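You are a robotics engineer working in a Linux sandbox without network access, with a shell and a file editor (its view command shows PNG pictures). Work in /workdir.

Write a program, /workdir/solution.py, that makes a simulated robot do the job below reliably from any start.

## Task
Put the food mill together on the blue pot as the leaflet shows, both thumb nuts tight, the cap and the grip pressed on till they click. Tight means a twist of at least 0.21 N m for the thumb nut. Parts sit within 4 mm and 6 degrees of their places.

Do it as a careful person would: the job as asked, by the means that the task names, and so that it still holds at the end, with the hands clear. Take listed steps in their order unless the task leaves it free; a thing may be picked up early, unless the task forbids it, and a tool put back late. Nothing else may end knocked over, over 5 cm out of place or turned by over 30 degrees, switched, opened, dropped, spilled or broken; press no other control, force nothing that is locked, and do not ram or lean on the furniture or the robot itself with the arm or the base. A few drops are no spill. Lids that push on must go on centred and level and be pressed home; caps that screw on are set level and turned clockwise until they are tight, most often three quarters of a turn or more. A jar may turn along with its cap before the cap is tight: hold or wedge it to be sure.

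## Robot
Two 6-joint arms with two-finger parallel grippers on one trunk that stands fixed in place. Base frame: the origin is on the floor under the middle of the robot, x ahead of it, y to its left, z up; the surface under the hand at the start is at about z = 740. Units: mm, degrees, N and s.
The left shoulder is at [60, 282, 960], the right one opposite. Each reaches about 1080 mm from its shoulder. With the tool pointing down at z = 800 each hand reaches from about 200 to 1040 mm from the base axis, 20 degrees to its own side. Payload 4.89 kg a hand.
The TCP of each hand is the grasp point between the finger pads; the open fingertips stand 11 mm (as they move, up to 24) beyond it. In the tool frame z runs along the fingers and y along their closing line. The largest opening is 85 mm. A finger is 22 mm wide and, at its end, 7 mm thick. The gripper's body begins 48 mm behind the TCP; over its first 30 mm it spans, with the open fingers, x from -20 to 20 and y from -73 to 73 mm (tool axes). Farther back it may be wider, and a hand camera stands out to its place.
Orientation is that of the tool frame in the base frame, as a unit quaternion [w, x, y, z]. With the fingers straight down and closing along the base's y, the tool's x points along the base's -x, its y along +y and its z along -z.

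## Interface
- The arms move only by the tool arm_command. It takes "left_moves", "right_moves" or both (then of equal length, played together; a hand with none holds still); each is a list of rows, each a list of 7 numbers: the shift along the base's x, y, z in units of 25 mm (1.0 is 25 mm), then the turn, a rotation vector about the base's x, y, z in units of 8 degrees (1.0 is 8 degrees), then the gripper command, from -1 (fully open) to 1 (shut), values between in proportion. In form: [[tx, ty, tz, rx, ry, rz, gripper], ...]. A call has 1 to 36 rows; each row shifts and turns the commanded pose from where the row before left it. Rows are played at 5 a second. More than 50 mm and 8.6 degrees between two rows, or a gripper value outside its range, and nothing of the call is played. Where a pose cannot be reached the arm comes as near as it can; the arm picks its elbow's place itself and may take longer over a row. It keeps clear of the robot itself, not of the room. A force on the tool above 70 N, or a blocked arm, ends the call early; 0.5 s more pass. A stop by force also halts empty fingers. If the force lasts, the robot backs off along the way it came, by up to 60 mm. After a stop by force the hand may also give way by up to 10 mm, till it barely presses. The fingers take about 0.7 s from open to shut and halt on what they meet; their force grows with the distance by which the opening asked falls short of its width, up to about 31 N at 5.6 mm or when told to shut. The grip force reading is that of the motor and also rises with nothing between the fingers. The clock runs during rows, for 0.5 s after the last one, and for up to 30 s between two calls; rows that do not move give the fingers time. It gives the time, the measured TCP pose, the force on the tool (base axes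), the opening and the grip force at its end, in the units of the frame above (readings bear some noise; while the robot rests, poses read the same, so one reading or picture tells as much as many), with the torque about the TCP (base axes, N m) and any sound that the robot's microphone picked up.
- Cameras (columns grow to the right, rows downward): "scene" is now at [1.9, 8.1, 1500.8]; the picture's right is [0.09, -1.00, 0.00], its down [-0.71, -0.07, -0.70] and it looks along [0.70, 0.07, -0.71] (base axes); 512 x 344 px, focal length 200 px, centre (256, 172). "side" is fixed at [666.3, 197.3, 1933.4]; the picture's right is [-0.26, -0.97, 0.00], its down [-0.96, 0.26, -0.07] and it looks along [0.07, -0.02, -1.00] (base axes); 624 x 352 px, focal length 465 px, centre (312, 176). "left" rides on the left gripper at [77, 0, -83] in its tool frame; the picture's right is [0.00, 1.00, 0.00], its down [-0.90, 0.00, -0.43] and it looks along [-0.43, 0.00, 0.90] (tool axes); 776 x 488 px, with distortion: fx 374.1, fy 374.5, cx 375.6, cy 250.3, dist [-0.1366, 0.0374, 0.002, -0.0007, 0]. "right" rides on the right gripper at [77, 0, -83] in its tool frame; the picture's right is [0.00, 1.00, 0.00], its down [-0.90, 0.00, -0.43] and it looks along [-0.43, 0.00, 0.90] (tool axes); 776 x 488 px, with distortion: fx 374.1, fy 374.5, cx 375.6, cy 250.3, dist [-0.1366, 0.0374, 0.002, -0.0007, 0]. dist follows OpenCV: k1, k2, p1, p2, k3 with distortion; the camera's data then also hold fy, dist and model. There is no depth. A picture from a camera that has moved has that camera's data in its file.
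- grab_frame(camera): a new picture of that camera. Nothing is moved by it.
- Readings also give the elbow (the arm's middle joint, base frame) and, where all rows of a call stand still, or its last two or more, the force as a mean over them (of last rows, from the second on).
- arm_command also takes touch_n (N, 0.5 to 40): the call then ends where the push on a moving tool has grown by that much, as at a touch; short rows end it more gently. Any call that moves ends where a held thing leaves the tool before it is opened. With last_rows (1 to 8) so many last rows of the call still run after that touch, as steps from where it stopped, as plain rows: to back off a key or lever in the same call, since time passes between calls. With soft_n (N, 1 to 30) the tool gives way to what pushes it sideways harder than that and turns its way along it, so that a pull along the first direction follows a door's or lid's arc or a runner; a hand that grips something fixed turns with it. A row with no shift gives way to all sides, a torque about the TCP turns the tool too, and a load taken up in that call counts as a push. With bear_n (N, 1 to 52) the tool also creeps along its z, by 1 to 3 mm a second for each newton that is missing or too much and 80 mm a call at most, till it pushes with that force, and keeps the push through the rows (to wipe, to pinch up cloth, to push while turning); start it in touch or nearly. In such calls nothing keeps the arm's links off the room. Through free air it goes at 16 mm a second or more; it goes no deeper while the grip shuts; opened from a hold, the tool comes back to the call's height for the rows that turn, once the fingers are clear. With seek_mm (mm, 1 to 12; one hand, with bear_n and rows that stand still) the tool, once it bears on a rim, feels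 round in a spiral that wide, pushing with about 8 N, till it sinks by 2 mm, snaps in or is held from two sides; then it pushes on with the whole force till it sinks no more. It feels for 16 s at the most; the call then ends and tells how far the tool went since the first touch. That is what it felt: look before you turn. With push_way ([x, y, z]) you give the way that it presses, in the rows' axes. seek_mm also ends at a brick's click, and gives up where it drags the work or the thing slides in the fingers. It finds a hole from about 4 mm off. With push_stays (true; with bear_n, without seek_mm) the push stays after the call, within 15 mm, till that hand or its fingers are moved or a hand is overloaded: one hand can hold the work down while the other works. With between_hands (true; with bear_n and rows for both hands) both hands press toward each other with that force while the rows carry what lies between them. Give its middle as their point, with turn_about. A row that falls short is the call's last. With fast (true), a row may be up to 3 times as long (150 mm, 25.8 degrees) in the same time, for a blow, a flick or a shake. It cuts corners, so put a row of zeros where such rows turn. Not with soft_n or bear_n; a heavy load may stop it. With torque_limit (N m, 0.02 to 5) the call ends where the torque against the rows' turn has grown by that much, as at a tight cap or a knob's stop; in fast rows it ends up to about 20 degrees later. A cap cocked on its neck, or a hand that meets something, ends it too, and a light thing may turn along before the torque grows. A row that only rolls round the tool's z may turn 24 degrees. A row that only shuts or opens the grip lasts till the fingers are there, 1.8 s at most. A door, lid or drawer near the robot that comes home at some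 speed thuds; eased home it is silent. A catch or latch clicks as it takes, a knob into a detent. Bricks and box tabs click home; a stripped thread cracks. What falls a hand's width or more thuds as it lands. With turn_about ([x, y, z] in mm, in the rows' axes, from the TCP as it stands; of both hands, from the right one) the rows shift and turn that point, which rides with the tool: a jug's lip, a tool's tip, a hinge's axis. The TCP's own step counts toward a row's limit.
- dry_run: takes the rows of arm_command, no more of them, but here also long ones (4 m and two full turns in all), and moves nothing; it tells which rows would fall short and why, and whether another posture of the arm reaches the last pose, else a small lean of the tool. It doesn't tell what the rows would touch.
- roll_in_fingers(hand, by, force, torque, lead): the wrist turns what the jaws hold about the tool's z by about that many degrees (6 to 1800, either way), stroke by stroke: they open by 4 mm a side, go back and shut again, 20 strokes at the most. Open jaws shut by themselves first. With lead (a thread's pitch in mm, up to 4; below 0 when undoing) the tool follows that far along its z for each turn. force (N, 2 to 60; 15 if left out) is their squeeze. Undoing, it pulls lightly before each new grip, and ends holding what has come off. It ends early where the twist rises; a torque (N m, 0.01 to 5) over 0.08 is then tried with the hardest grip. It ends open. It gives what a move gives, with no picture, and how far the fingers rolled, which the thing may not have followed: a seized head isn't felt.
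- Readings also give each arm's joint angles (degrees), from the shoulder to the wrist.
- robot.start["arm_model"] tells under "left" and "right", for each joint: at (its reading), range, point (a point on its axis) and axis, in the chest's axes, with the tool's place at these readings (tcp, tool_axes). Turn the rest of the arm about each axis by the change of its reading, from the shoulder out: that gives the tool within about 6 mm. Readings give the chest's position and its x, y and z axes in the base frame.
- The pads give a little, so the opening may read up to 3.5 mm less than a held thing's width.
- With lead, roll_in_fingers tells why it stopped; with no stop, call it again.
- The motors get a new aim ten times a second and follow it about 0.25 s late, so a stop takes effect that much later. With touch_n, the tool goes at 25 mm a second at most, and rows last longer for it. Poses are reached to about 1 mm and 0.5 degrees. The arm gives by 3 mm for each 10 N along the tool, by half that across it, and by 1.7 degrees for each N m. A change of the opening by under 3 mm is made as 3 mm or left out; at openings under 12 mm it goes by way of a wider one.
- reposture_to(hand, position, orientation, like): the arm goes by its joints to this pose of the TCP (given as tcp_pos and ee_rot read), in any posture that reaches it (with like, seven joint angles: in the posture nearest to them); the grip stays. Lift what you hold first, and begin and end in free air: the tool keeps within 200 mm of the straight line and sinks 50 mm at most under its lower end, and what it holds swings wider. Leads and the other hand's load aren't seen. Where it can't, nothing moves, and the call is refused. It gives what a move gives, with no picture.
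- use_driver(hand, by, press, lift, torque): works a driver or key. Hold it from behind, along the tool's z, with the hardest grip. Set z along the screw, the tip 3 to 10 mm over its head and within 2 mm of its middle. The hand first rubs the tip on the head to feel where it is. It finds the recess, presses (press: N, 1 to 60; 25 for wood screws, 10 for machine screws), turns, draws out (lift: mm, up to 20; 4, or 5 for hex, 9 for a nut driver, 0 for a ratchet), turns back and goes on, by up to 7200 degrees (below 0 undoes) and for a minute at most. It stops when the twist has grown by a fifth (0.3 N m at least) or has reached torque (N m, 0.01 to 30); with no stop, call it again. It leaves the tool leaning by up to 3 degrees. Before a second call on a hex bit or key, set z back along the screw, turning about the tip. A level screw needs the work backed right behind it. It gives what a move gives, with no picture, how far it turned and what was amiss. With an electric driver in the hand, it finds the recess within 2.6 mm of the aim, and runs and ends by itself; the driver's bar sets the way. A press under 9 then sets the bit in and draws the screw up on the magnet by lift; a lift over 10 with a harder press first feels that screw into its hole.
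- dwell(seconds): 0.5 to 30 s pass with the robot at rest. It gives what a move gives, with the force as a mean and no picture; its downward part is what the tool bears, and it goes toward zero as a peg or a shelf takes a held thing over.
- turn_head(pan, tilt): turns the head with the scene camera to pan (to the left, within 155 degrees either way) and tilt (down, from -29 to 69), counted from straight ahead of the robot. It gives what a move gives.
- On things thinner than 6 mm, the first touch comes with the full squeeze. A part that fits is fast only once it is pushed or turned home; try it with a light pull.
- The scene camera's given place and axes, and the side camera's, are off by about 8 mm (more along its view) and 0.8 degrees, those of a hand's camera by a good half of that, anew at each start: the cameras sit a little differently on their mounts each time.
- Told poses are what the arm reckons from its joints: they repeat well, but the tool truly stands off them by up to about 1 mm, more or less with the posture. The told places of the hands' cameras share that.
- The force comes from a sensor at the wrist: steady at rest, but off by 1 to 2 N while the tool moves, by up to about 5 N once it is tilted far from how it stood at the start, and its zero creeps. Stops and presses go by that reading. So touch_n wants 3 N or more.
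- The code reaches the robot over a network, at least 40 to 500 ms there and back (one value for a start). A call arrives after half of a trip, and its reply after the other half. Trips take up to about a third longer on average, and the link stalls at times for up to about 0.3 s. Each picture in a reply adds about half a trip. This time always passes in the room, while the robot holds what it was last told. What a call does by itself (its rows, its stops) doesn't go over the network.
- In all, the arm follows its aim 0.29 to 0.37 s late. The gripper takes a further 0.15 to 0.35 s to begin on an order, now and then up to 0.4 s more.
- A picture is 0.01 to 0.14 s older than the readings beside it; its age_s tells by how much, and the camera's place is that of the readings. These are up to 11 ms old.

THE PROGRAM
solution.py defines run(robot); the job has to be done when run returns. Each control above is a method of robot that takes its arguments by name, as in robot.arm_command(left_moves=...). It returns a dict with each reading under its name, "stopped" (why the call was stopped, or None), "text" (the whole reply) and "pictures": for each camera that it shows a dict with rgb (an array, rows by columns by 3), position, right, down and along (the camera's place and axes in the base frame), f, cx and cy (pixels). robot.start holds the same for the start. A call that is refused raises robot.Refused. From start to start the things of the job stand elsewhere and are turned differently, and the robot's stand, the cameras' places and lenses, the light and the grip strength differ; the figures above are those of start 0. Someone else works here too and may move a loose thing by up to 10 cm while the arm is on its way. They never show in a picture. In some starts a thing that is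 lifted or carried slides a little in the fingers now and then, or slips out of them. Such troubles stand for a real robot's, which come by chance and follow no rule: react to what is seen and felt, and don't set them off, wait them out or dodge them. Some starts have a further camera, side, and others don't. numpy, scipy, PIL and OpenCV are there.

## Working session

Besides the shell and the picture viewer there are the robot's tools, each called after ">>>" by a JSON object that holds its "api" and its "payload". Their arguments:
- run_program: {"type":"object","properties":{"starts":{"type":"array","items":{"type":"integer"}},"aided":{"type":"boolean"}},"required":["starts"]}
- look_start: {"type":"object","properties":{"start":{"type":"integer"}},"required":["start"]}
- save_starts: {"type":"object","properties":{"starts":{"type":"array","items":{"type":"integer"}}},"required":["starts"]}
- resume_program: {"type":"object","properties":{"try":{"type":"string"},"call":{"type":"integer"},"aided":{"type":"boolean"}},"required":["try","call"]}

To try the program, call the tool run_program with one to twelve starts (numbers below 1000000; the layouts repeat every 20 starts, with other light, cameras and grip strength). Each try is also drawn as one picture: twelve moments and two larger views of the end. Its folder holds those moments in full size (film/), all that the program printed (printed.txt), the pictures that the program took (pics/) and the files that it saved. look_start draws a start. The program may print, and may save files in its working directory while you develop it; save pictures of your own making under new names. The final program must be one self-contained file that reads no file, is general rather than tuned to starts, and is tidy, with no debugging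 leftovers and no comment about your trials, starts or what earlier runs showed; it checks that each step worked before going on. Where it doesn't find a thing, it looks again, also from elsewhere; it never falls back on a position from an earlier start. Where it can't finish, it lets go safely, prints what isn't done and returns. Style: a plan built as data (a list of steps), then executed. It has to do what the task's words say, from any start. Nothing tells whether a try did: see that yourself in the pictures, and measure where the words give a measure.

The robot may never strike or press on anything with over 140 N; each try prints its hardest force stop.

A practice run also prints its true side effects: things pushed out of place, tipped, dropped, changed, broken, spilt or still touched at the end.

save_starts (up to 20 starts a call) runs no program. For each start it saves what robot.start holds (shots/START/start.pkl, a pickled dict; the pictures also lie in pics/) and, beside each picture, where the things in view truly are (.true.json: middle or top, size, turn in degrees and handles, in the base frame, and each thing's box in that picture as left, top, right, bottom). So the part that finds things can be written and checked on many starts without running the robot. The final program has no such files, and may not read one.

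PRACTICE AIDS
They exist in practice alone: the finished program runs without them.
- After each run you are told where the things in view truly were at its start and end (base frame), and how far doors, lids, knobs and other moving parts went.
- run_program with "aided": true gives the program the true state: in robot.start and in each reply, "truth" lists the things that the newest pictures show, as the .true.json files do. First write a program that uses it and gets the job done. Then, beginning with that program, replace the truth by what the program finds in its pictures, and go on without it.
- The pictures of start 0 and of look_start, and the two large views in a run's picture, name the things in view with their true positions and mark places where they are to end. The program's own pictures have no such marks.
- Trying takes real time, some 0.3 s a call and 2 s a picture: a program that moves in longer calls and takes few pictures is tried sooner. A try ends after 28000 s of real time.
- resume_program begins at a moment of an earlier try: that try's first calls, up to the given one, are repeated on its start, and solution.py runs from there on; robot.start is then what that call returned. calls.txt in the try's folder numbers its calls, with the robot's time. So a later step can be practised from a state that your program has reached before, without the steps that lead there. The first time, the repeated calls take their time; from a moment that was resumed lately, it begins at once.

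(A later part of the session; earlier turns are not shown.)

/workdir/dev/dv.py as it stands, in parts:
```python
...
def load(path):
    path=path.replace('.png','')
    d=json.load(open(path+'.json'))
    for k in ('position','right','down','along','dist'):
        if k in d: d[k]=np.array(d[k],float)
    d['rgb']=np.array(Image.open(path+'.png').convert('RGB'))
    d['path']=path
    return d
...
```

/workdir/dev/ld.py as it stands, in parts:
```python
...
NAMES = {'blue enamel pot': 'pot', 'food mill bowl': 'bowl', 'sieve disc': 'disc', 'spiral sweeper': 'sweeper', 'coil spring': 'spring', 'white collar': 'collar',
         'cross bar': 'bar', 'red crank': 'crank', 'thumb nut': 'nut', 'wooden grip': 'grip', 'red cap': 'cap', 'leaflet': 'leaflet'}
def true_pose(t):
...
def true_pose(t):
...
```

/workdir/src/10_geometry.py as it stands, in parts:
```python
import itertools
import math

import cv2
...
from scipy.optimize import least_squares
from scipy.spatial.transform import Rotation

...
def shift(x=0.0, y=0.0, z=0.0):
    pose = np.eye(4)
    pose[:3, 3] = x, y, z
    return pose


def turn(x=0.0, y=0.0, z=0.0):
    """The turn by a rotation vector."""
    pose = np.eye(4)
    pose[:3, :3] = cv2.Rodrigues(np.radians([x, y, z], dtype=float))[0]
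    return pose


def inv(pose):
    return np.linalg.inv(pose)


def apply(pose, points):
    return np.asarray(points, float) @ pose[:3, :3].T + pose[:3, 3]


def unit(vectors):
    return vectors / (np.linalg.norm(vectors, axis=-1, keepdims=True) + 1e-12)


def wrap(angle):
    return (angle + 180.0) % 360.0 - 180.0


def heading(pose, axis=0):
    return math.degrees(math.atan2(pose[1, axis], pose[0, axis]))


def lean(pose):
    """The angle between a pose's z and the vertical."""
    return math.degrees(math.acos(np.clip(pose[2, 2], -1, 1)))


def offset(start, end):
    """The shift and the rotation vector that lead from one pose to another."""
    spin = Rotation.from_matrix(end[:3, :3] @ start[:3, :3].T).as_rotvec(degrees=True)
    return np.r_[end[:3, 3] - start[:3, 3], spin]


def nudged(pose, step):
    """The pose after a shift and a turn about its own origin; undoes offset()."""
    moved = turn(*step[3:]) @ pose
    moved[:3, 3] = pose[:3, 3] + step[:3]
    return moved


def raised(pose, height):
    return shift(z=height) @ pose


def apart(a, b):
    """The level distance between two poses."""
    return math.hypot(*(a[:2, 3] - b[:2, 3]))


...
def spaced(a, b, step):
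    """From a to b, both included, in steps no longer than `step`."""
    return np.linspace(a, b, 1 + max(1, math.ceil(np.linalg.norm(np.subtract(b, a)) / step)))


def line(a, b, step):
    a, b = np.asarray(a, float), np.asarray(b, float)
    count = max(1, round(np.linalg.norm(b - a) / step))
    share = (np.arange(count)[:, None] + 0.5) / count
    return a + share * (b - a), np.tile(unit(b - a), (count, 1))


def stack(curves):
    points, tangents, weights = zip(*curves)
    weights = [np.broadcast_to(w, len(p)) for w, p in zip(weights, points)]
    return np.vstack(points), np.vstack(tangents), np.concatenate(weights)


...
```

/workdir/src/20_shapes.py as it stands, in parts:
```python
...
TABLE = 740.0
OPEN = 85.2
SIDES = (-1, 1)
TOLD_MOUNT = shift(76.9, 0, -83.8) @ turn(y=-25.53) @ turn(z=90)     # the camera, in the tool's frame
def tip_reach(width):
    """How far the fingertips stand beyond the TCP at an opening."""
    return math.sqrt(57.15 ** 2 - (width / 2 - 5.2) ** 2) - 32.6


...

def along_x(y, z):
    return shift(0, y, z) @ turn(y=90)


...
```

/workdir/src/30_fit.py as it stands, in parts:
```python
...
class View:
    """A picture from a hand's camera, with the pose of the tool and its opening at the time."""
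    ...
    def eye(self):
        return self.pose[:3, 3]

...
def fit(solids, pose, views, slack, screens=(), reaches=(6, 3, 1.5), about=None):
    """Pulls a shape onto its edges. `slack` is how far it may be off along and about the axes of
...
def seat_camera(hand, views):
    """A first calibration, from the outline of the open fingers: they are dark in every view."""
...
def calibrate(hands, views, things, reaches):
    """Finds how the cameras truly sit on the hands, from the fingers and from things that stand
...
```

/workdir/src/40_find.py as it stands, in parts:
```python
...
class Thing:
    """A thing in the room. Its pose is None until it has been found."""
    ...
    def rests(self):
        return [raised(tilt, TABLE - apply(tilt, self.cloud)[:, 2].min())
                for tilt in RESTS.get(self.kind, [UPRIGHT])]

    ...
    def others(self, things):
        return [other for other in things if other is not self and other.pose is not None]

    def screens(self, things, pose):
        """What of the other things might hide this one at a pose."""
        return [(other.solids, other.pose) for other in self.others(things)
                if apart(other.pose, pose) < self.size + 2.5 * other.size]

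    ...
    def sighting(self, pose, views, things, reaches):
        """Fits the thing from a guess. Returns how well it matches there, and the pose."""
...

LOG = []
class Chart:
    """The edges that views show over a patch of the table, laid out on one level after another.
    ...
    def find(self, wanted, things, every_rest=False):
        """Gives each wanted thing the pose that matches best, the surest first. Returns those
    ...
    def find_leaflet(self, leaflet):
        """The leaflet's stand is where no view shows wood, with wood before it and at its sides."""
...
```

```bash
cd /workdir
ls runs/004_start0; sed -n 1,60p runs/004_start0/calls.txt | cut -c1-200 | head -50; python3 - <<'E'
import pickle
d=pickle.load(open('/workdir/shots/0/start.pkl','rb'))
print([ (j['range']) for j in d['arm_model']['left']['joints']] if 'joints' in d['arm_model']['left'] else d['arm_model']['left'])
print(d['pictures']['left']['right'],d['pictures']['left']['along'])
E
```

```text
calls.txt
film
film.png
pics
printed.txt
solution.py
1 2.3 s arm_command
2 3.3 s arm_command
3 5.1 s arm_command
4 6.1 s arm_command
5 7.1 s arm_command
6 8.0 s arm_command
7 9.0 s arm_command
8 10.0 s arm_command
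9 11.1 s arm_command
10 12.0 s arm_command
11 13.0 s arm_command
12 15.0 s arm_command
13 15.3 s grab_frame
14 17.7 s arm_command
15 17.9 s grab_frame
16 20.3 s arm_command
17 20.4 s grab_frame
18 22.9 s arm_command
19 23.0 s grab_frame
20 25.5 s arm_command
21 25.6 s grab_frame
22 28.1 s arm_command
23 28.2 s grab_frame
24 30.7 s arm_command
25 30.8 s grab_frame
26 32.2 s arm_command
27 35.2 s arm_command
28 36.6 s arm_command
29 37.6 s arm_command
30 40.6 s arm_command
31 41.5 s arm_command
32 44.0 s arm_command
33 45.3 s arm_command
34 46.9 s arm_command
35 47.1 s dry_run
36 48.6 s arm_command
37 49.8 s arm_command
38 52.2 s arm_command
39 55.0 s arm_command
40 56.4 s arm_command
41 56.5 s grab_frame
42 56.7 s grab_frame
43 60.8 s arm_command
44 66.3 s arm_command
45 67.7 s arm_command
46 70.7 s arm_command
47 72.2 s arm_command
48 72.3 s grab_frame
49 74.0 s arm_command
50 75.2 s arm_command
{'at': [0.02, -2.14, 0.0, 99.06, 96.94, 90.0, 0.0], 'range': [[-170.0, 170.0], [-95.0, 112.0], [0.0, 0.0], [2.0, 164.0], [-66.0, 273.0], [-170.0, 170.0], [-175.0, 175.0]], 'point': [[60.0, 420.0, 0.0], [60.0, 282.0, 0.0], [60.0, 282.0, 0.0], [44.1, 413.0, 424.7], [433.3, 412.9, 377.5], [433.2, 285.9, 377.5], [533.3, 285.8, 277.5]], 'axis': [[0.0, 0.0, -1.0], [0.0003, 1.0, 0.0], [0.0, 0.0, 0.0], [0.0003, 1.0, 0.0], [-0.0003, -1.0, 0.0], [1.0, -0.0003, 0.0003], [-0.0003, 0.0001, 1.0]], 'slides': [False, False, False, False, False, False, False], 'tcp': [533.3, 285.8, 135.4], 'tool_axes': [[-1.0, 0.0003, -0.0003], [0.0003, 1.0, -0.0001], [0.0003, -0.0001, -1.0]]}
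[0.0014 1.     0.0012] [ 4.319e-01  5.000e-04 -9.019e-01]
```

```bash
cd /workdir; grep -n -i -A28 "bowl" runs/004_start0/solution.py | head -60; grep -i -A12 bowl runs/004_start0/printed.txt | cut -c1-220 | head -40
```

```text
66:    # bowl
67-    c = np.array([851.2, 650.3, 740]); a = -61 - 25
68-    out = rz(a) @ [1, 0, 0]
69-    R = rz(a + 90) @ rx(14) @ DOWN
70-    print(R[:, 2], out)
71-    p = c + out * 96 + [0, 0, 76]
72-    g.move(h, p + [0, 0, 110], R, g=.4); g.move(h, p - R[:, 2] * 40, R); g.move(h, p, R); row(n=3); row(gr=1, n=6); g.snap(h)
73:    row((0, 0, 3), 10); row(n=3); tr(g.note(robot.grab_frame(camera='side')), 'bowl'); g.snap(h)
74:    row((0, 0, 20), 3); row(n=3); tr(g.note(robot.grab_frame(camera='side')), 'bowl'); g.snap(h); g.snap('scene')
75-    row((0, 0, -20), 4); row((0, 0, -1), 20, touch_n=6); row(gr=.4, n=5); row((0, 0, 25), 4)
    food mill bowl [872.0, 607.0, 815.0] 31.0 6 [747.0, 883.0]
row (0, 0, 20) 3 1 -> [857.9, 555.0, 905.8] [-0.003, -0.034, 0.992, 0.12] F [-0.5, 0.2, -3.6] T [-0.32, -0.02, -0.04] w 4.4 28.0 None 86.2
row (0, 0, 0) 3 1 -> [857.9, 555.0, 905.8] [-0.003, -0.034, 0.992, 0.12] F [0.1, 0.3, -3.5] T [-0.32, 0.06, -0.02] w 4.4 28.3 None 87.6
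    food mill bowl [872.0, 607.0, 875.0] 31.0 6 [806.0, 943.0]
row (0, 0, -20) 4 1 -> [858.4, 554.3, 828.0] [-0.003, -0.034, 0.991, 0.129] F [0.2, -0.1, 1.1] T [0.25, 0.15, 0.05] w 4.4 28.5 None 89.8
row (0, 0, -1) 20 1 -> [858.0, 554.2, 823.8] [-0.004, -0.034, 0.989, 0.141] F [-0.2, 1.3, 1.7] T [0.48, 0.07, 0.0] w 4.4 28.4 stopped in row 11 (left hand): the force on the tool changed by as much as was asked; the comm
row (0, 0, 0) 5 0.4 -> [857.9, 553.8, 823.3] [-0.005, -0.033, 0.989, 0.146] F [-0.1, 0.4, 0.8] T [-0.1, 0.0, -0.01] w 26.0 0.0 None 95.7
row (0, 0, 25) 4 0.4 -> [858.0, 554.7, 921.3] [-0.002, -0.033, 0.992, 0.123] F [-0.4, 0.5, 0.2] T [-0.1, -0.03, -0.02] w 26.0 0.0 None 97.3
```

```bash
cd /workdir; export OMP_NUM_THREADS=1 OPENBLAS_NUM_THREADS=1
python3 - <<'E'
s=open('src/40_find.py').read()
import re
s=re.sub(r' *LOG\.append\(.*\n','',s).replace('LOG = []\n','')
open('src/40_find.py','w').write(s)
s=open('src/10_geometry.py').read()
s=s.replace('''import itertools
import math
''','''import functools
import itertools
import math
from typing import NamedTuple
''').replace('''from scipy.spatial.transform''','''from scipy.spatial import cKDTree
from scipy.spatial.transform''')
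open('src/10_geometry.py','w').write(s)
s=open('src/20_shapes.py').read()
s=s.replace('''def along_x(y, z):''','''@functools.cache
def hand_balls(width):
    """The whole hand as balls: rows of centre and radius."""
    tip, half = tip_reach(width), width / 2
    chains = [((0, 0, -105), (0, 0, -240), 44), ((77, 0, -88), (35, 0, -150), 25),
              ((-50, 0, -135), (-50, 0, -200), 32)]
    for side in SIDES:
        pad, knuckle = side * (half + 3.7), side * (54 + 0.16 * half)
        chains += [((x, pad, tip - 4), (x, pad, tip - 36), 4.2) for x in (-7, 0, 7)]
        chains += [((x, side * (half + 8), tip - 47), (x, side * 13, -78), 10) for x in (-10, 10)]
        chains += [((0, side * (half + 8), tip - 20), (0, side * (half + 11), tip - 42), 8),
                   ((0, side * (half + 22), tip - 51), (0, knuckle, -64 - 0.56 * half), 12)]
    return np.array([(*centre, radius) for a, b, radius in chains for centre in spaced(a, b, 1.2 * radius)])


def along_x(y, z):''')
open('src/20_shapes.py','w').write(s)
E
cat > src/50_hand.py <<'E'


# ----------------------------------------------------------------------------------------------
# The arms
# ----------------------------------------------------------------------------------------------

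DOWN = turn(y=180)
OPENINGS = (0.0, 8.8, 19.2, 29.2, 42.4, 64.4, OPEN)
GRIPPER_ORDERS = (1.0, 0.8, 0.55, 0.3, 0.0, -0.5, -1.0)
STRETCH = 806.0         # how far a wrist is taken from its shoulder at the most


def tool_at(x, y, z, yaw=0.0):
    """The tool pointing down; with no yaw its camera is on the robot's side."""
    return shift(x, y, z) @ turn(z=yaw) @ DOWN


def between(start, end, pace, pivot=np.eye(4), long_way=False):
    """Poses from one to another, in steps that fit a row. The frame `pivot`, given in the tool's,
    goes straight, and as much of the turn as can be is made about the vertical."""
    a, b = start @ pivot, end @ pivot
    _, _, z, w = Rotation.from_matrix(b[:3, :3] @ a[:3, :3].T).as_quat()
    spin = wrap(2 * math.degrees(math.atan2(z, w)))
    spin -= math.copysign(360, spin) * long_way
    rest = offset(a, turn(z=-spin) @ b)[3:]
    way = b[:3, 3] - a[:3, 3]
    angle = math.hypot(spin, np.linalg.norm(rest))
    length = np.linalg.norm(way) + math.radians(angle) * np.linalg.norm(pivot[:3, 3])
    count = max(1, math.ceil(max(length / pace, angle / 8)))
    return [nudged(nudged(a, np.r_[way, rest] * k / count), np.r_[0, 0, 0, 0, 0, spin * k / count])
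            @ inv(pivot) for k in range(1, count + 1)]


class Hand:
    """One arm: its readings, the pose that it was last told (`aim`), its camera and its load."""

    def __init__(self, robot, name):
        self.robot, self.name = robot, name
        self.side = 1 if name == "left" else -1
        self.base = np.array([60.0, 420.0 * self.side, 960.0])
        self.home = tool_at(500, 470 * self.side, 1100)
        self.mount = TOLD_MOUNT
        self.load, self.hold = None, np.eye(4)      # the thing held, and its pose in the tool's frame
        self.read(robot.start)
        self.aim, self.opening = self.pose, OPEN

    def read(self, reply):
        w, x, y, z = reply[self.name + "_ee_rot"]
        self.pose = shift(*reply[self.name + "_tcp_pos"])
        self.pose[:3, :3] = Rotation.from_quat([x, y, z, w]).as_matrix()
        self.width = float(np.clip(reply[self.name + "_width"], 0, OPEN))
        self.force = np.array(reply[self.name + "_wrist_force"], float)
        self.reply = reply

    def wrist(self, tools):
        """For poses of the tool: the centres of the wrist's three joints, from the tool toward
        the forearm, and the angle of the last joint."""
        right, left, ahead, place = np.moveaxis(np.asarray(tools)[..., :3, :], -1, 0)
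        last = place - 242.1 * ahead
        x, y, _ = np.moveaxis(last - self.base, -1, 0)
        bearing = np.arctan2(y, x) + self.side * np.arcsin(134.2 / np.maximum(np.hypot(x, y), 135.0))
        across = np.stack([-np.sin(bearing), np.cos(bearing), 0 * bearing], -1)
        link = unit(np.cross(ahead, across))
        roll = np.degrees(np.arctan2((link * left).sum(-1), -(link * right).sum(-1)))
        middle = last - 100.0 * link
        return (last, middle, middle + 134.2 * self.side * across), roll

    def spare(self, tools):
        """By how many mm the arm could stretch further at these poses; below 0 if it can't."""
        joints, roll = self.wrist(tools)
        stretch = np.linalg.norm(joints[2] - self.base, axis=-1)
        return np.min([STRETCH - stretch, stretch - 250, 10 * (165 - np.abs(roll))], 0)

    def drawn_in(self, tools):
        """The poses, each shifted toward the shoulder as far as the arm's length demands."""
        tools = np.array(tools)
        for _ in range(3):
            arm = self.wrist(tools)[0][2] - self.base
            beyond = np.maximum(np.linalg.norm(arm, axis=-1) - STRETCH + 1, 0)
            tools[..., :2, 3] -= beyond[..., None] * unit(arm[..., :2])
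        return tools

    def balls(self, tools, carried):
        """For each pose: the balls `carried`, given in the tool's frame, and those of the arm."""
        tools = np.asarray(tools)
        joints, _ = self.wrist(tools)
        forearm = [joints[2] + share * (self.base - joints[2]) for share in (0.1, 0.2, 0.3, 0.4)]
        centres = np.einsum("nij,kj->nki", tools[:, :3, :3], carried[:, :3]) + tools[:, None, :3, 3]
        centres = np.concatenate([centres, np.stack([*joints, *forearm], 1)], 1)
        return centres, np.r_[carried[:, 3], [62.0] * 3, [50.0] * 4]

    def play(self, poses, opening=None, **options):
        """Runs through the poses, a row each. Returns why it was stopped, or None."""
        self.opening = self.opening if opening is None else opening
        order = float(np.interp(self.opening, OPENINGS, GRIPPER_ORDERS))
        for first in range(0, len(poses), 36):
            path = [self.aim, *poses[first:first + 36]]
            rows = [[*map(float, offset(a, b) / [25, 25, 25, 8, 8, 8]), order]
                    for a, b in zip(path, path[1:])]
            before = self.pose
            self.read(self.robot.arm_command(**{self.name + "_moves": rows}, **options))
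            if self.reply["stopped"] or "bear_n" in options:
                self.aim = nudged(self.aim, offset(before, self.pose))
                return self.reply["stopped"]
            self.aim = path[-1]
        return None

    def move(self, goal, pace=40.0, **options):
        return self.play(between(self.aim, goal, pace), **options)

    def set_fingers(self, opening):
        self.play([self.aim] * 3, opening)

    def look(self):
        """A picture. Later moves count from the pose that it was taken at."""
        view = View(self.robot.grab_frame(camera=self.name)["pictures"][self.name], self, self.width)
        self.aim = view.tool
        return view
E
cat > src/60_plan.py <<'E'


# ----------------------------------------------------------------------------------------------
# Planning grasps, ways through the air and stops on the table
# ----------------------------------------------------------------------------------------------

PINCHES = {     # the height on its axis at which a part is held, its width there, how far the
                # fingertips go beyond that point, and how high above the table they must stay
    "disc": (14, 12, 9, 5.5), "sweeper": (72, 10, 14, 2), "spring": (16, 19, 9, 2),
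    "collar": (6, 28, 6, 2), "bar": (6, 24, 6, 2), "nut": (11, 30, 7, 2),
    "crank": (8, 24, 6, 2), "grip": (36, 31, 12, 2), "cap": (9, 22, 6, 2),
}
RIMS = {        # a wall's radius and height where it is held, its slope, and the bearings clear of handles
    "bowl": (93.6, 70, 20, [quarter + a for quarter in range(0, 360, 90) for a in (28, 45, 62)]),
    "pot": (88, 72, 0, [half + a for half in (0, 180) for a in range(45, 136, 15)]),
}
TILTS = (0, 15, -15, 25, -25, 35, -35, 45, -45)
MARGIN = 4.0            # the least gap between a hand or its load and anything else
HOVER = 70.0            # from how far a thing is looked at before it is taken
LIFT = 30.0             # how far a thing goes straight up and down


class Grasp(NamedTuple):
    tool: np.ndarray    # in the thing's frame
    width: float
    tilt: float

    @property
    def opening(self):
        return self.width + 22.0


class Carry(NamedTuple):
    hand: Hand
    grasp: Grasp
    goal: np.ndarray


def grasps_of(thing, pose, tilts):
    """The ways to hold a thing that rests at a pose; the tool may tilt about its closing line."""
    if thing.kind in RIMS:
        radius, height, slope, bearings = RIMS[thing.kind]
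        return [Grasp(turn(z=bearing - 90) @ shift(0, radius, height) @ turn(x=-slope) @ turn(z=flip)
                      @ DOWN @ shift(z=14 - tip_reach(4.0)), 4.0, 0)
                for bearing in bearings for flip in (0, 180)]
    height, width, depth, floor = PINCHES[thing.kind]
    point = apply(pose, [0, 0, height])
    if thing.kind in ("bar", "crank"):
        yaws = heading(pose) + np.array([0, 180])
    elif 10 < lean(pose) < 170:
        yaws = heading(pose, axis=2) + np.array([0, 180])
    else:
        yaws = np.arange(0, 360, 15)
    grasps = []
    for tilt in tilts:
        cos, sin = math.cos(math.radians(tilt)), abs(math.sin(math.radians(tilt)))
        beyond = min(depth, (point[2] - TABLE - floor - 11 * sin) / cos)
        tool = turn(y=tilt) @ DOWN @ shift(z=beyond - tip_reach(width))
        grasps += [Grasp(inv(pose) @ shift(*point) @ turn(z=yaw) @ tool, width, tilt)
                   for yaw in yaws if beyond > -1]
    return grasps


def load_balls(thing, hold):
    points = apply(hold, thing.cloud[::1 + len(thing.cloud) // 250])
    return np.c_[points, np.full(len(points), 2.0 + thing.size / 40)]


class Space:
    """The room that some things, each at a pose, leave to a hand."""

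    def __init__(self, standing):
        points = np.vstack([apply(pose, thing.cloud) for thing, pose in standing])
        self.tree, self.shadow = cKDTree(points), cKDTree(points[:, :2])

    def gaps(self, hand, tools, carried):
        """For each pose: how near hand, load and arm come to the things, and the wrist to the table."""
        centres, radii = hand.balls(tools, carried)
        gaps = self.tree.query(centres, distance_upper_bound=120)[0] - radii
        heights = (centres[..., 2] - radii - TABLE)[:, radii > 9]
        return np.minimum(gaps.min(1), 4 * heights.min(1))

    def comfort(self, hand, tool, grasp):
        """A merit for a grasp at a pose, below 0 if the hand can't go there and leave again."""
        way = np.array([tool @ shift(z=-back) for back in (0, 15, 30, 50, HOVER)] + [raised(tool, LIFT)])
        spare = hand.spare(way).min()
        if spare < 0:
            return -1.0
        gap = self.gaps(hand, way, hand_balls(grasp.opening)).min() - MARGIN
        if gap < 0:
            return -1.0
        roll = abs(hand.wrist(tool)[1])
        return 100 + 2 * min(gap, 15) + min(spare, 25) - 0.8 * abs(grasp.tilt) - 0.15 * roll

    def takes(self, thing, pose, hands, tilts):
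        """The hands and grasps with which a thing at a pose can be taken, each with its merit."""
        grasps = grasps_of(thing, pose, tilts)
        tools = pose @ np.array([grasp.tool for grasp in grasps])
        rated = [(self.comfort(hand, tools[k], grasps[k]), hand, grasps[k])
                 for hand in hands for k in np.flatnonzero(hand.spare(tools) > 0)]
        return sorted((take for take in rated if take[0] > 0), key=lambda take: -take[0])

    def way(self, hand, goal, pace):
        """The lowest clear path of the hand, with its load, to a pose; None if there is none."""
        carried, pivot = hand_balls(hand.opening if hand.load is None else round(hand.width)), np.eye(4)
        if hand.load is not None:
            carried, pivot = np.vstack([carried, load_balls(hand.load, hand.hold)]), hand.hold
        ends = self.gaps(hand, [hand.aim, goal], carried)
        for margin, height, long_way in itertools.product((25, MARGIN), range(760, 1130, 40), (False, True)):
            corners = [hand.aim, *[raised(end, max(height - end[2, 3], 0)) for end in (hand.aim, goal)], goal]

            def path(step):
                return hand.drawn_in([pose for k in range(3) if k == 1 or (corners[k] != corners[k + 1]).any()
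                                      for pose in between(*corners[k:k + 2], step, pivot, long_way and k == 1)])

            fine = path(12.0)
            from_ends = [np.linalg.norm(fine[:, :3, 3] - end[:3, 3], axis=1) for end in (hand.aim, goal)]
            need = np.min([gap - 3 + 0.2 * far for gap, far in zip(ends, from_ends)], 0).clip(None, margin)
            if hand.spare(fine).min() > -6 and (self.gaps(hand, fine, carried) >= need).all():
                return list(path(pace))
        return None


class Router:
    """Finds the carries that bring a thing from the table to a goal, by way of free spots."""

    def __init__(self, thing, hands, space, reserved, table):
        self.thing, self.hands, self.space = thing, hands, space
        self.spots = self.free_spots(reserved, table)

    def free_spots(self, reserved, table):
        """Poses on the table, the roomy and near ones first, with the thing's feet inside `table`."""
        thing, spots = self.thing, []
        places = np.mgrid[520:1000:25, -400:800:25].reshape(2, -1).T + thing.pose[:2, 3] % 25
        for rest in thing.rests():
            for yaw in thing.yaws(rest, 30.0):
                pose = turn(z=yaw) @ rest
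                points = apply(pose, thing.cloud)
                feet, outline = points[points[:, 2] < TABLE + 4, :2], points[::1 + len(points) // 150, :2]
                inside = (places @ table[:, :2].T + (feet @ table[:, :2].T).max(0) + table[:, 2] < 0).all(1)
                room = reserved.shadow.query(places[inside, None] + outline, distance_upper_bound=70)[0].min(1)
                cost = np.linalg.norm(places[inside] - thing.pose[:2, 3], axis=1) - 4 * room.clip(0, 60)
                spots += [(c, shift(*p) @ pose) for c, p, r in zip(cost, places[inside], room) if r > 14]
        return np.array([pose for _, pose in sorted(spots, key=lambda spot: spot[0])]).reshape(-1, 4, 4)

    def straight(self, pose, seats):
        """The best single carry, by the first hand and untilted, from a pose to one of the seats."""
        best, found = 0.0, None
        if lean(pose) < 10:
            for merit, hand, grasp in self.space.takes(self.thing, pose, self.hands[:1], (0,)):
                for seat in seats:
                    tools = np.array([seat @ grasp.tool, raised(seat, seats.height) @ grasp.tool])
                    spare = hand.spare(tools).min()
                    value = merit + min(spare, 25) - 0.2 * abs(hand.wrist(tools[0])[1])
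                    if spare > 0 and value > best:
                        best, found = value, [Carry(hand, grasp, seat)]
        return found

    def stops(self, pose):
        """The carries from a pose to the free spots, one for each spot that can be served."""
        takes = self.space.takes(self.thing, pose, self.hands, TILTS)
        if not takes or not len(self.spots):
            return
        spare = np.array([hand.spare(self.spots @ grasp.tool) for _, hand, grasp in takes])
        level = np.array([(self.spots @ grasp.tool)[:, 2, 2] < -0.69 for _, _, grasp in takes])
        for spot, able in zip(self.spots, ((spare > 15) & level).T):
            for _, hand, grasp in itertools.islice(itertools.compress(takes, able), 6):
                if self.space.comfort(hand, spot @ grasp.tool, grasp) > 0:
                    yield Carry(hand, grasp, spot)
                    break

    def route(self, pose, finish, stops):
        """Carries with so many stops, of which `finish` gives the last from the last stop."""
        if stops == 0:
            return finish(pose)
        for carry in itertools.islice(self.stops(pose), 0, None if stops == 1 else 400, 1 if stops == 1 else 20):
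            rest = self.route(carry.goal, finish, stops - 1)
            if rest is not None:
                return [carry, *rest]
        return None
E
python3 - <<'E'
import json
t=json.load(open('/workdir/shots/0/pics/000_side.true.json')); print(str(t)[:600])
E
ls shots/3 shots/3/pics
```

```text
{'time_s': 0.0, 'things': [{'name': 'blue enamel pot', 'centre': [799.0, 226.0, 783.0], 'size': [260.0, 180.0, 85.0], 'yaw': -90.0, 'tilt': 0, 'foot_top_z': [740.0, 825.0], 'handles': [[799.0, 104.0, 813.0], [800.0, 348.0, 813.0]], 'box': [232, 119, 338, 194]}, {'name': 'food mill bowl', 'centre': [873.0, 611.0, 790.0], 'size': [246.0, 289.0, 101.0], 'yaw': 29.0, 'tilt': 0, 'foot_top_z': [740.0, 841.0], 'box': [66, 125, 170, 221]}, {'name': 'sieve disc', 'centre': [830.0, -1.0, 751.0], 'size': [120.0, 120.0, 23.0], 'yaw': -82.0, 'tilt': 0, 'foot_top_z': [740.0, 763.0], 'box': [345, 103, 391, 1
shots/3:
pics
start.pkl

shots/3/pics:
000_left.json
000_left.png
000_left.true.json
000_right.json
000_right.png
000_right.true.json
000_scene.json
000_scene.png
000_scene.true.json
000_side.json
000_side.png
000_side.true.json
```

```bash
cd /workdir; export OMP_NUM_THREADS=1 OPENBLAS_NUM_THREADS=1
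python3 - <<'E'
s=open('src/60_plan.py').read()
a=s.index('    def straight(self'); b=s.index('    def stops(self')
s=s[:a]+'''    def straight(self, pose, seats, height):
        """The best single carry, by the first hand and untilted, from a pose to one of the seats,
        which it comes to from `height` above."""
        takes = self.space.takes(self.thing, pose, self.hands[:1], (0,)) if lean(pose) < 10 else []
        options = []
        for (merit, hand, grasp), seat in itertools.product(takes, seats):
            tools = np.array([raised(seat, above) @ grasp.tool for above in (10, height)])
            spare, roll = hand.spare(tools).min(), abs(hand.wrist(tools[0])[1])
            if spare > 0:
                options.append((merit + min(spare, 25) - 0.2 * roll, tools, Carry(hand, grasp, seat)))
        for _, tools, carry in sorted(options, key=lambda option: -option[0]):
            if self.space.gaps(carry.hand, tools, hand_balls(carry.grasp.opening)).min() > MARGIN:
                return [carry]
        return None

'''+s[b:]
open('src/60_plan.py','w').write(s)
E
cat > src/70_work.py <<'E'


# ----------------------------------------------------------------------------------------------
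# The work at the table
# ----------------------------------------------------------------------------------------------

class Setback(Exception):
    """Something did not go as planned."""


class Step(NamedTuple):
    part: str
    onto: str
    seat: np.ndarray    # where the part ends, in the frame of what it goes onto
    entry: float        # how far above the seat it comes to that
    clear: float        # and how far above the seat it is clear of the whole mill
    fix: str            # the Bench method that brings it home


SURVEY = (      # x, y, z and yaw of the left hand; the right hand takes the mirror image
    (570, 420, 1100, 0), (770, 480, 1100, 25), (770, 230, 1090, -25), (590, 170, 1100, 0))
SECOND_SURVEY = ((680, 560, 1040, 40), (800, 380, 1040, 70), (720, 150, 1040, -70), (540, 260, 1040, -30))
AREA = (440, -560), (1150, 900)


class Bench:
    """The two hands, what they know of the things, and what they can do with them."""

    def __init__(self, robot, plan):
        self.robot, self.plan = robot, plan
        self.left, self.right = self.hands = [Hand(robot, "left"), Hand(robot, "right")]
        self.named = {name: Thing(name) for name in ("leaflet", "pot", *[step.part for step in plan])}
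        self.things = list(self.named.values())
        self.mill = [self.named["pot"]]     # what has been put together so far
        self.table = None                   # the sides of an area that is surely on the table

    def of_kind(self, *kinds):
        return [thing for thing in self.things if thing.kind in kinds]

    # Looking

    def tour(self, stations):
        """Pictures of the whole table from high above it."""
        views = []
        for hand in self.hands:
            for x, y, z, yaw in stations:
                hand.move(tool_at(x, y * hand.side, z, yaw * hand.side), opening=OPEN)
                views.append(hand.look())
            hand.move(hand.home)
        return views

    def survey(self):
        """Finds all things, and how the cameras sit."""
        views, leaflet = [], self.named["leaflet"]
        for stations in (SURVEY, SECOND_SURVEY):
            views += self.tour(stations)
            for hand in self.hands:
                seat_camera(hand, [view for view in views if view.hand is hand])
            for thing in self.things:
                thing.pose = None
            Chart(views, *AREA, 4.0).find(self.of_kind("pot", "bowl", "bar"), self.things)
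            calibrate(self.hands, views, leaflet.others(self.things), (10, 6, 4, 2.5, 1.5))
            Chart(views, AREA[0], np.add(AREA[1], 250), 8.0).find_leaflet(leaflet)
            for cell, least in ((3.0, 50), (2.0, 0)):
                wanted = [thing for thing in self.things[1:]
                          if thing.pose is None and (thing.size > 100 or least == 0 or thing.kind == "disc")]
                Chart(views, *AREA, cell).find(wanted, self.things)
            calibrate(self.hands, views, leaflet.others(self.things), (2.5, 1.5))
            missing = [thing.name for thing in self.things if thing.pose is None]
            if not missing:
                feet = np.vstack([apply(thing.pose, thing.cloud) for thing in self.things])
                self.table = ConvexHull(feet[feet[:, 2] < TABLE + 4, :2]).equations
                return
        raise Setback("not found: " + ", ".join(missing))

    def confirm(self, thing, view):
        """Refines the place of a thing on the table from a close view."""
        merit, pose = thing.sighting(thing.pose, [view], self.things, (12, 6, 3, 1.5))
        if merit < SURE:
            raise Setback(f"the {thing.name} is not where it was")
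        thing.pose = pose

    def look_at_load(self, hand, view):
        """Measures how the load sits in the fingers."""
        load = hand.load
        pose, support = fit(load.solids, view.tool @ hand.hold, [view], (2, 0.5, 1, 0.5, 2, 0.5),
                            reaches=(10, 5, 2.5, 1.5), about=view.tool)
        hand.hold = inv(view.tool) @ pose

    def follow(self, thing, views, slack, screens=()):
        """Refits a part of the mill; what has been put on after it goes along."""
        pose, support = fit(thing.solids, thing.pose, views, slack,
                            [*thing.screens(self.things, thing.pose), *screens], (8, 4, 2, 1.5))
        change = pose @ inv(thing.pose)
        for rider in self.mill[self.mill.index(thing):]:
            rider.pose = change @ rider.pose
        return support

    def inspect(self):
        """Two views of the mill from above."""
        hand, (x, y) = self.left, self.named["pot"].pose[:2, 3]
        views = []
        for yaw in (-45, 45):
            self.travel(hand, hand.drawn_in(tool_at(x, y, 1000, yaw)), OPEN)
            views.append(hand.look())
        return views

    # Moving

    def space(self, *without):
        return Space([(thing, thing.pose) for thing in self.things if thing not in without])

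    def travel(self, hand, goal, opening=None):
        """Takes a hand through free air, once the other one is out of its way."""
        for other in self.hands:
            if other is not hand and apart(other.aim, other.home) > 20:
                self.go(other, other.home)
        hand.opening = hand.opening if opening is None else opening
        self.go(hand, goal)

    def go(self, hand, goal):
        path = self.space(hand.load).way(hand, goal, 40.0 if hand.load is None else 25.0)
        if path is None:
            raise Setback("no clear way")
        if stopped := hand.play(path):
            raise Setback(stopped)

    def take(self, thing, hand, grasp):
        self.travel(hand, thing.pose @ grasp.tool @ shift(z=-HOVER), grasp.opening)
        self.confirm(thing, hand.look())
        tool = thing.pose @ grasp.tool
        hand.move(tool @ shift(z=-55))
        if hand.move(tool, pace=5, touch_n=6):
            raise Setback(f"the fingers met something at the {thing.name}")
        hand.set_fingers(0.0)
        if abs(hand.width - grasp.width + 1) > 4:
            raise Setback(f"the fingers missed the {thing.name}")
        hand.load, hand.hold = thing, inv(grasp.tool)

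    def lift(self, hand):
        if stopped := hand.move(raised(hand.aim, LIFT), pace=10):
            raise Setback(stopped)

    def let_go(self, hand, back=HOVER):
        hand.load.pose, hand.load = hand.aim @ hand.hold, None
        hand.set_fingers(round(hand.width) + 18.0)
        hand.move(hand.drawn_in(hand.aim @ shift(z=-back)), pace=20)

    def set_down(self, hand, goal):
        thing = hand.load
        self.travel(hand, raised(goal, LIFT) @ inv(hand.hold))
        self.look_at_load(hand, hand.look())
        tool = goal @ inv(hand.hold)
        hand.move(raised(tool, 5), pace=10)
        hand.move(raised(tool, -4), pace=1.5, touch_n=4)
        self.let_go(hand)
        thing.pose = goal

    def seats(self, step, base):
        """The poses, all as good, in which a step's part may end."""
        period = SYMMETRY.get(self.named[step.part].kind, 30)
        return [base @ step.seat @ turn(z=yaw) for yaw in range(0, 360, period)]

    def planned(self, pot):
        """Where every part of the mill will be, for a pose of the pot."""
        poses = {"pot": pot}
        for step in self.plan:
            poses[step.part] = poses[step.onto] @ step.seat
        return poses

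    def router(self, thing, pot):
        standing = [(other, other.pose) for other in thing.others(self.things)]
        poses = self.planned(pot)
        reserved = Space(standing + [(self.named[name], poses[name]) for name in ("pot", "bowl")])
        return Router(thing, self.hands, Space(standing), reserved, self.table)

    def bring(self, step):
        """Fetches a step's part, over stops on the table if need be, to above its seat."""
        thing = self.named[step.part]
        for _ in range(5):
            router = self.router(thing, self.named["pot"].pose)
            seats = self.seats(step, self.named[step.onto].pose)
            finish = functools.partial(router.straight, seats=seats, height=step.clear)
            routes = (router.route(thing.pose, finish, stops) for stops in range(3))
            route = next(filter(None, routes), None)
            if route is None:
                raise Setback(f"no way to bring the {thing.name}")
            hand, grasp, goal = route[0]
            self.take(thing, hand, grasp)
            self.lift(hand)
            if len(route) == 1:
                self.travel(hand, raised(goal, step.clear) @ grasp.tool)
                return inv(self.named[step.onto].pose) @ goal
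            self.set_down(hand, goal)
        raise Setback(f"the {thing.name} does not come within reach")
E
sed -i 's/from scipy.spatial import cKDTree/from scipy.spatial import ConvexHull, cKDTree/' src/10_geometry.py
python3 - <<'E'
s=open('/workdir/src/50_hand.py').read()
s=s.replace('''    def move(self, goal, pace=40.0, **options):
''','''    def move(self, goal, pace=40.0, **options):
''')
open('/workdir/src/50_hand.py','w').write(s)
E
cat > src/80_run.py <<'E'


# ----------------------------------------------------------------------------------------------
# The leaflet's steps
# ----------------------------------------------------------------------------------------------

PLAN = [
    Step("bowl", "pot", shift(z=48), 10, 55, "lay"),
    Step("disc", "bowl", shift(z=3.5), 5, 90, "lay"),
    Step("sweeper", "disc", shift(z=2.8), 20, 90, "lay"),
    Step("spring", "sweeper", shift(z=34.2), 83, 97, "lay"),
    Step("collar", "sweeper", shift(z=62.2), 55, 70, "lay"),
    Step("bar", "bowl", shift(z=80), 44, 58, "lay"),
    Step("first nut", "bowl", shift(-110, 0, 90), 11, 45, "screw"),
    Step("second nut", "bowl", shift(110, 0, 90), 11, 45, "screw"),
    Step("crank", "sweeper", shift(z=89.7), 27, 42, "lay"),
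    Step("cap", "sweeper", shift(z=105.7), 11, 32, "press"),
    Step("grip", "crank", shift(70, 0, 9.5), 27, 42, "press"),
]
E
cat > dev/simplan.py <<'E'
# offline planning test on the 20 layouts, with truth
exec(open('/workdir/dev/ld.py').read())
import time
class FakeRobot:
    def __init__(s,k): s.start=pickle.load(open(f'/workdir/shots/{k}/start.pkl','rb'))
def layout(k):
    T={}
    for f in glob.glob(f'/workdir/shots/{k}/pics/*.true.json'):
        for t in json.load(open(f))['things']:
            n=NAMES.get(t['name'])
            if n is None: continue
            P=true_pose(t)
            if n=='nut': n='first nut' if 'first nut' not in T or apart(T['first nut'],P)<5 else 'second nut'
            if n=='pot' and heading(P)>0: P=P@turn(z=180)
            T[n]=P
    return T
def bench(k,seed=0):
    b=Bench(FakeRobot(k),PLAN); T=layout(k); rng=np.random.default_rng(seed+k)
    for n,t in b.named.items(): t.pose=T[n]
    g=b.named['grip']; c=apply(g.pose,[0,0,23]); g.pose=shift(*c[:2])@turn(z=rng.uniform(0,360))@shift(-23)@g.rests()[0]
    feet=np.vstack([apply(t.pose,t.cloud) for t in b.things]); b.table=ConvexHull(feet[feet[:,2]<TABLE+4,:2]).equations
    for h in b.hands: h.aim=h.home
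    return b
if __name__=='__main__':
  for k in eval(sys.argv[1]):
    b=bench(k); out=[]; pot=b.named['pot']
    # site
    for d in sorted(itertools.product(range(-120,121,5),repeat=2),key=lambda d:math.hypot(*d)):
        P=b.planned(shift(*d)@pot.pose)
        tools=[raised(P[s.part],s.clear)@grasps_of(b.named[s.part],shift(z=TABLE),(0,))[0].tool for s in PLAN[1:]]
        tools=[tool_at(*t[:3,3]) for t in tools]
        if b.left.spare(tools).min()>5: break
    pot.pose=shift(*d)@pot.pose; out.append(f'{k}: pot{d}')
    for s in PLAN:
        t=b.named[s.part]; t0=time.time()
        r=b.router(t,pot.pose); seats=b.seats(s,b.named[s.onto].pose)
        fin=functools.partial(r.straight,seats=seats,height=s.clear)
        route=next(filter(None,(r.route(t.pose,fin,n) for n in range(3))),None)
        if route is None: out.append(s.part+':NONE(%d spots)'%len(r.spots))
        else:
            txt=''; pose=t.pose
            for c in route:
                h=c.hand; h.opening=c.grasp.opening
                w=b.space().way(h,pose@c.grasp.tool@shift(z=-HOVER),40)
                h.aim=raised(pose,LIFT)@c.grasp.tool; h.load=t; h.hold=inv(c.grasp.tool); h.width=c.grasp.width
                goal=raised(c.goal,s.clear if c is route[-1] else LIFT)@c.grasp.tool
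                w2=b.space(t).way(h,goal,25); h.load=None; h.aim=h.home; pose=t.pose=c.goal
                txt+=h.name[0].upper()+(str(c.grasp.tilt) if c.grasp.tilt else '')+('!' if w is None else '')+('?' if w2 is None else '')
            dt=time.time()-t0
            out.append(s.part[:3]+':'+txt+(' %ds'%dt if dt>3 else ''))
        t.pose=b.planned(pot.pose)[s.part]
    print(' '.join(out),flush=True)
E
timeout 550 python3 dev/simplan.py 'range(10)' > /tmp/o1 2>&1 & timeout 550 python3 dev/simplan.py 'range(10,20)' > /tmp/o2 2>&1; wait; cat /tmp/o1 /tmp/o2
```

```text
Traceback (most recent call last):
  File "/workdir/dev/simplan.py", line 26, in <module>
    b=bench(k); out=[]; pot=b.named['pot']
  File "/workdir/dev/simplan.py", line 19, in bench
    for n,t in b.named.items(): t.pose=T[n]
                                       ~^^^
KeyError: 'leaflet'
Traceback (most recent call last):
  File "/workdir/dev/simplan.py", line 26, in <module>
    b=bench(k); out=[]; pot=b.named['pot']
  File "/workdir/dev/simplan.py", line 19, in bench
    for n,t in b.named.items(): t.pose=T[n]
                                       ~^^^
KeyError: 'leaflet'
```

```bash
cd /workdir; export OMP_NUM_THREADS=1 OPENBLAS_NUM_THREADS=1
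python3 - <<'E'
import glob,json,collections
c=collections.Counter()
for k in range(20):
    names=set()
    for f in glob.glob(f'/workdir/shots/{k}/pics/*.true.json'):
        names|={t['name'] for t in json.load(open(f))['things']}
    c.update(names)
print(c)
E
grep -o "leaflet[^;]*" runs/007_start404/*.txt | head -3; python3 - <<'E'
import pickle,glob
for f in sorted(glob.glob('/workdir/runs/00[567]_*/rec.pkl')):
    r=pickle.load(open(f,'rb')); L=[t for x in r for t in x['truth'] if 'leaf' in t['name']]
    print(int(f.split('start')[1].split('/')[0])%20, L[0]['centre'] if L else None, L[0]['yaw'] if L else None,end=' | ')
E
```

```text
Counter({'thumb nut': 20, 'sieve disc': 20, 'white collar': 20, 'blue enamel pot': 20, 'coil spring': 20, 'cross bar': 20, 'spiral sweeper': 20, 'red crank': 20, 'food mill bowl': 20, 'red cap': 20, 'wooden grip': 20})
runs/007_start404/printed.txt:leaflet', 'centre': [1136.0, -88.0, 873.0], 'size': [420.0, 193.0, 265.0], 'yaw': -97.0, 'tilt': 0, 'foot_top_z': [740.0, 1005.0]}], 'pictures': {}}
runs/007_start404/printed.txt:leaflet', 'centre': [1136.0, -88.0, 873.0], 'size': [420.0, 193.0, 265.0], 'yaw': -97.0, 'tilt': 0, 'foot_top_z': [740.0, 1005.0]}], 'pictures': {}}
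0 [1061.0, 23.0, 873.0] -99.0 | 1 [1098.0, -60.0, 873.0] -91.0 | 5 [1106.0, 36.0, 873.0] -99.0 | 6 [1155.0, -118.0, 873.0] -91.0 | 7 [1044.0, -71.0, 873.0] -97.0 | 8 None None | 9 [1080.0, -27.0, 873.0] -88.0 | 10 [1063.0, -46.0, 873.0] -89.0 | 11 [1119.0, 112.0, 873.0] -84.0 | 12 [1128.0, -43.0, 873.0] -94.0 | 13 [1076.0, 57.0, 873.0] -87.0 | 2 [1109.0, 60.0, 873.0] -90.0 | 3 [1059.0, -66.0, 873.0] -84.0 | 4 [1136.0, -88.0, 873.0] -97.0 | 14 [1076.0, -54.0, 873.0] -87.0 | 15 [1066.0, -189.0, 873.0] -101.0 | 16 [1081.0, -19.0, 873.0] -87.0 | 17 [1133.0, -108.0, 873.0] -94.0 | 18 None None | 19 [1083.0, -64.0, 873.0] -82.0 | 4 [1136.0, -88.0, 873.0] -97.0 | 6 None None | 8 None None | 11 [1119.0, 112.0, 873.0] -84.0 | 17 [1133.0, -108.0, 873.0] -94.0 | 18 None None | 
```

```bash
cd /workdir; export OMP_NUM_THREADS=1 OPENBLAS_NUM_THREADS=1
python3 - <<'E'
s=open('dev/simplan.py').read()
s=s.replace("    return T\n","""    for f in RECS+RECS7:
        if int(f.split('start')[1].split('/')[0])%20==k: T['leaflet']=pickle.load(open(f.replace('rec.pkl','det.pkl'),'rb'))[1]['leaflet']
    return T
""")
open('dev/simplan.py','w').write(s)
E
timeout 550 python3 dev/simplan.py 'range(10)' > /tmp/o1 2>&1 & timeout 550 python3 dev/simplan.py 'range(10,20)' > /tmp/o2 2>&1; wait; cat /tmp/o1 /tmp/o2
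```

```text
0: pot(0, 0) bow:L dis:L swe:RL 3s spr:L col:L bar:L fir:L-15L sec:L cra:L cap:L gri:L45L
1: pot(0, 0) bow:L dis:RL swe:RL 9s spr:L col:L bar:L fir:L sec:L cra:L cap:L gri:R-45L
2: pot(0, 0) bow:L dis:R-15L swe:RL 3s spr:L collar:NONE(3665 spots) bar:L fir:L sec:L cra:L cap:L gri:L-45L
3: pot(0, 0) bow:L dis:RL swe:RL 3s spr:L col:L bar:L fir:L sec:L-15L cra:L? cap:L gri:L45L 3s
4: pot(-15, 5) bow:L dis:R-15L swe:RL 3s spr:L-45?L col:L bar:L fir:L sec:L cra:L cap:L gri:RR45L 46s
5: pot(0, 0) bow:L dis:L-15L swe:R-15L 4s spr:L col:L bar:L fir:L sec:L cra:L cap:L gri:L45L
6: pot(-35, 15) bow:L dis:L-35L swe:RL 3s spr:R-35L col:L bar:RL fir:L-35L sec:L cra:L cap:L gri:R45L 4s
7: pot(0, 0) bow:L dis:L swe:RL spr:L-25L col:L bar:L fir:L-35L sec:L cra:L cap:L gri:R-45L
8: pot(-50, 20) bow:L dis:R-35L swe:R-15L 13s spr:L-45L collar:NONE(2652 spots) bar:L fir:L sec:L cra:L cap:RL 3s grip:NONE(3190 spots)
9: pot(0, 0) bow:L dis:L swe:RL spr:L col:R-25L bar:L fir:L-15L sec:L cra:L cap:L-15L gri:R-35R-45L 197s
10: pot(0, 0) bow:L dis:L swe:RL spr:L45?L col:L bar:L fir:L sec:L cra:L cap:L gri:R45L 3s
11: pot(0, 0) bow:L dis:L-15L swe:R45L 4s spr:L-25?L col:L-25L bar:L fir:L sec:L cra:L cap:L gri:RR45L 138s
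12: pot(0, 0) bow:L dis:L-15L swe:RL 3s spr:L col:L bar:L fir:L-45L sec:L cra:L cap:L gri:L-45L
13: pot(0, 0) bow:L dis:L swe:RL spr:L col:L bar:L fir:L sec:L cra:L cap:L gri:L45L
14: pot(0, 0) bow:L dis:L swe:RL spr:L col:L bar:L fir:L sec:L cra:L cap:L35L 3s gri:R45L
15: pot(0, 0) bow:L dis:RL swe:RL 4s spr:L col:L bar:RL fir:R-15L sec:L cra:L cap:L gri:R45L
16: pot(0, 0) bow:L dis:RL swe:RL 3s spr:L col:L bar:L fir:L sec:L cra:RL cap:L gri:R45L
17: pot(-35, 20) bow:L dis:L-25L swe:R35L 4s spr:L col:L bar:RL fir:R-25?L sec:R-15L cra:L cap:L-25L grip:NONE(3433 spots)
18: pot(-55, 30) bow:L dis:R-15L-25L 4s swe:RL 7s spring:NONE(2554 spots) col:L bar:NONE(291 spots) fir:L sec:L cra:RL cap:L gri:L-45L
19: pot(0, 0) bow:L dis:L swe:RL spr:L col:L bar:L fir:L-35?L sec:L cra:L cap:L gri:R-45L
```

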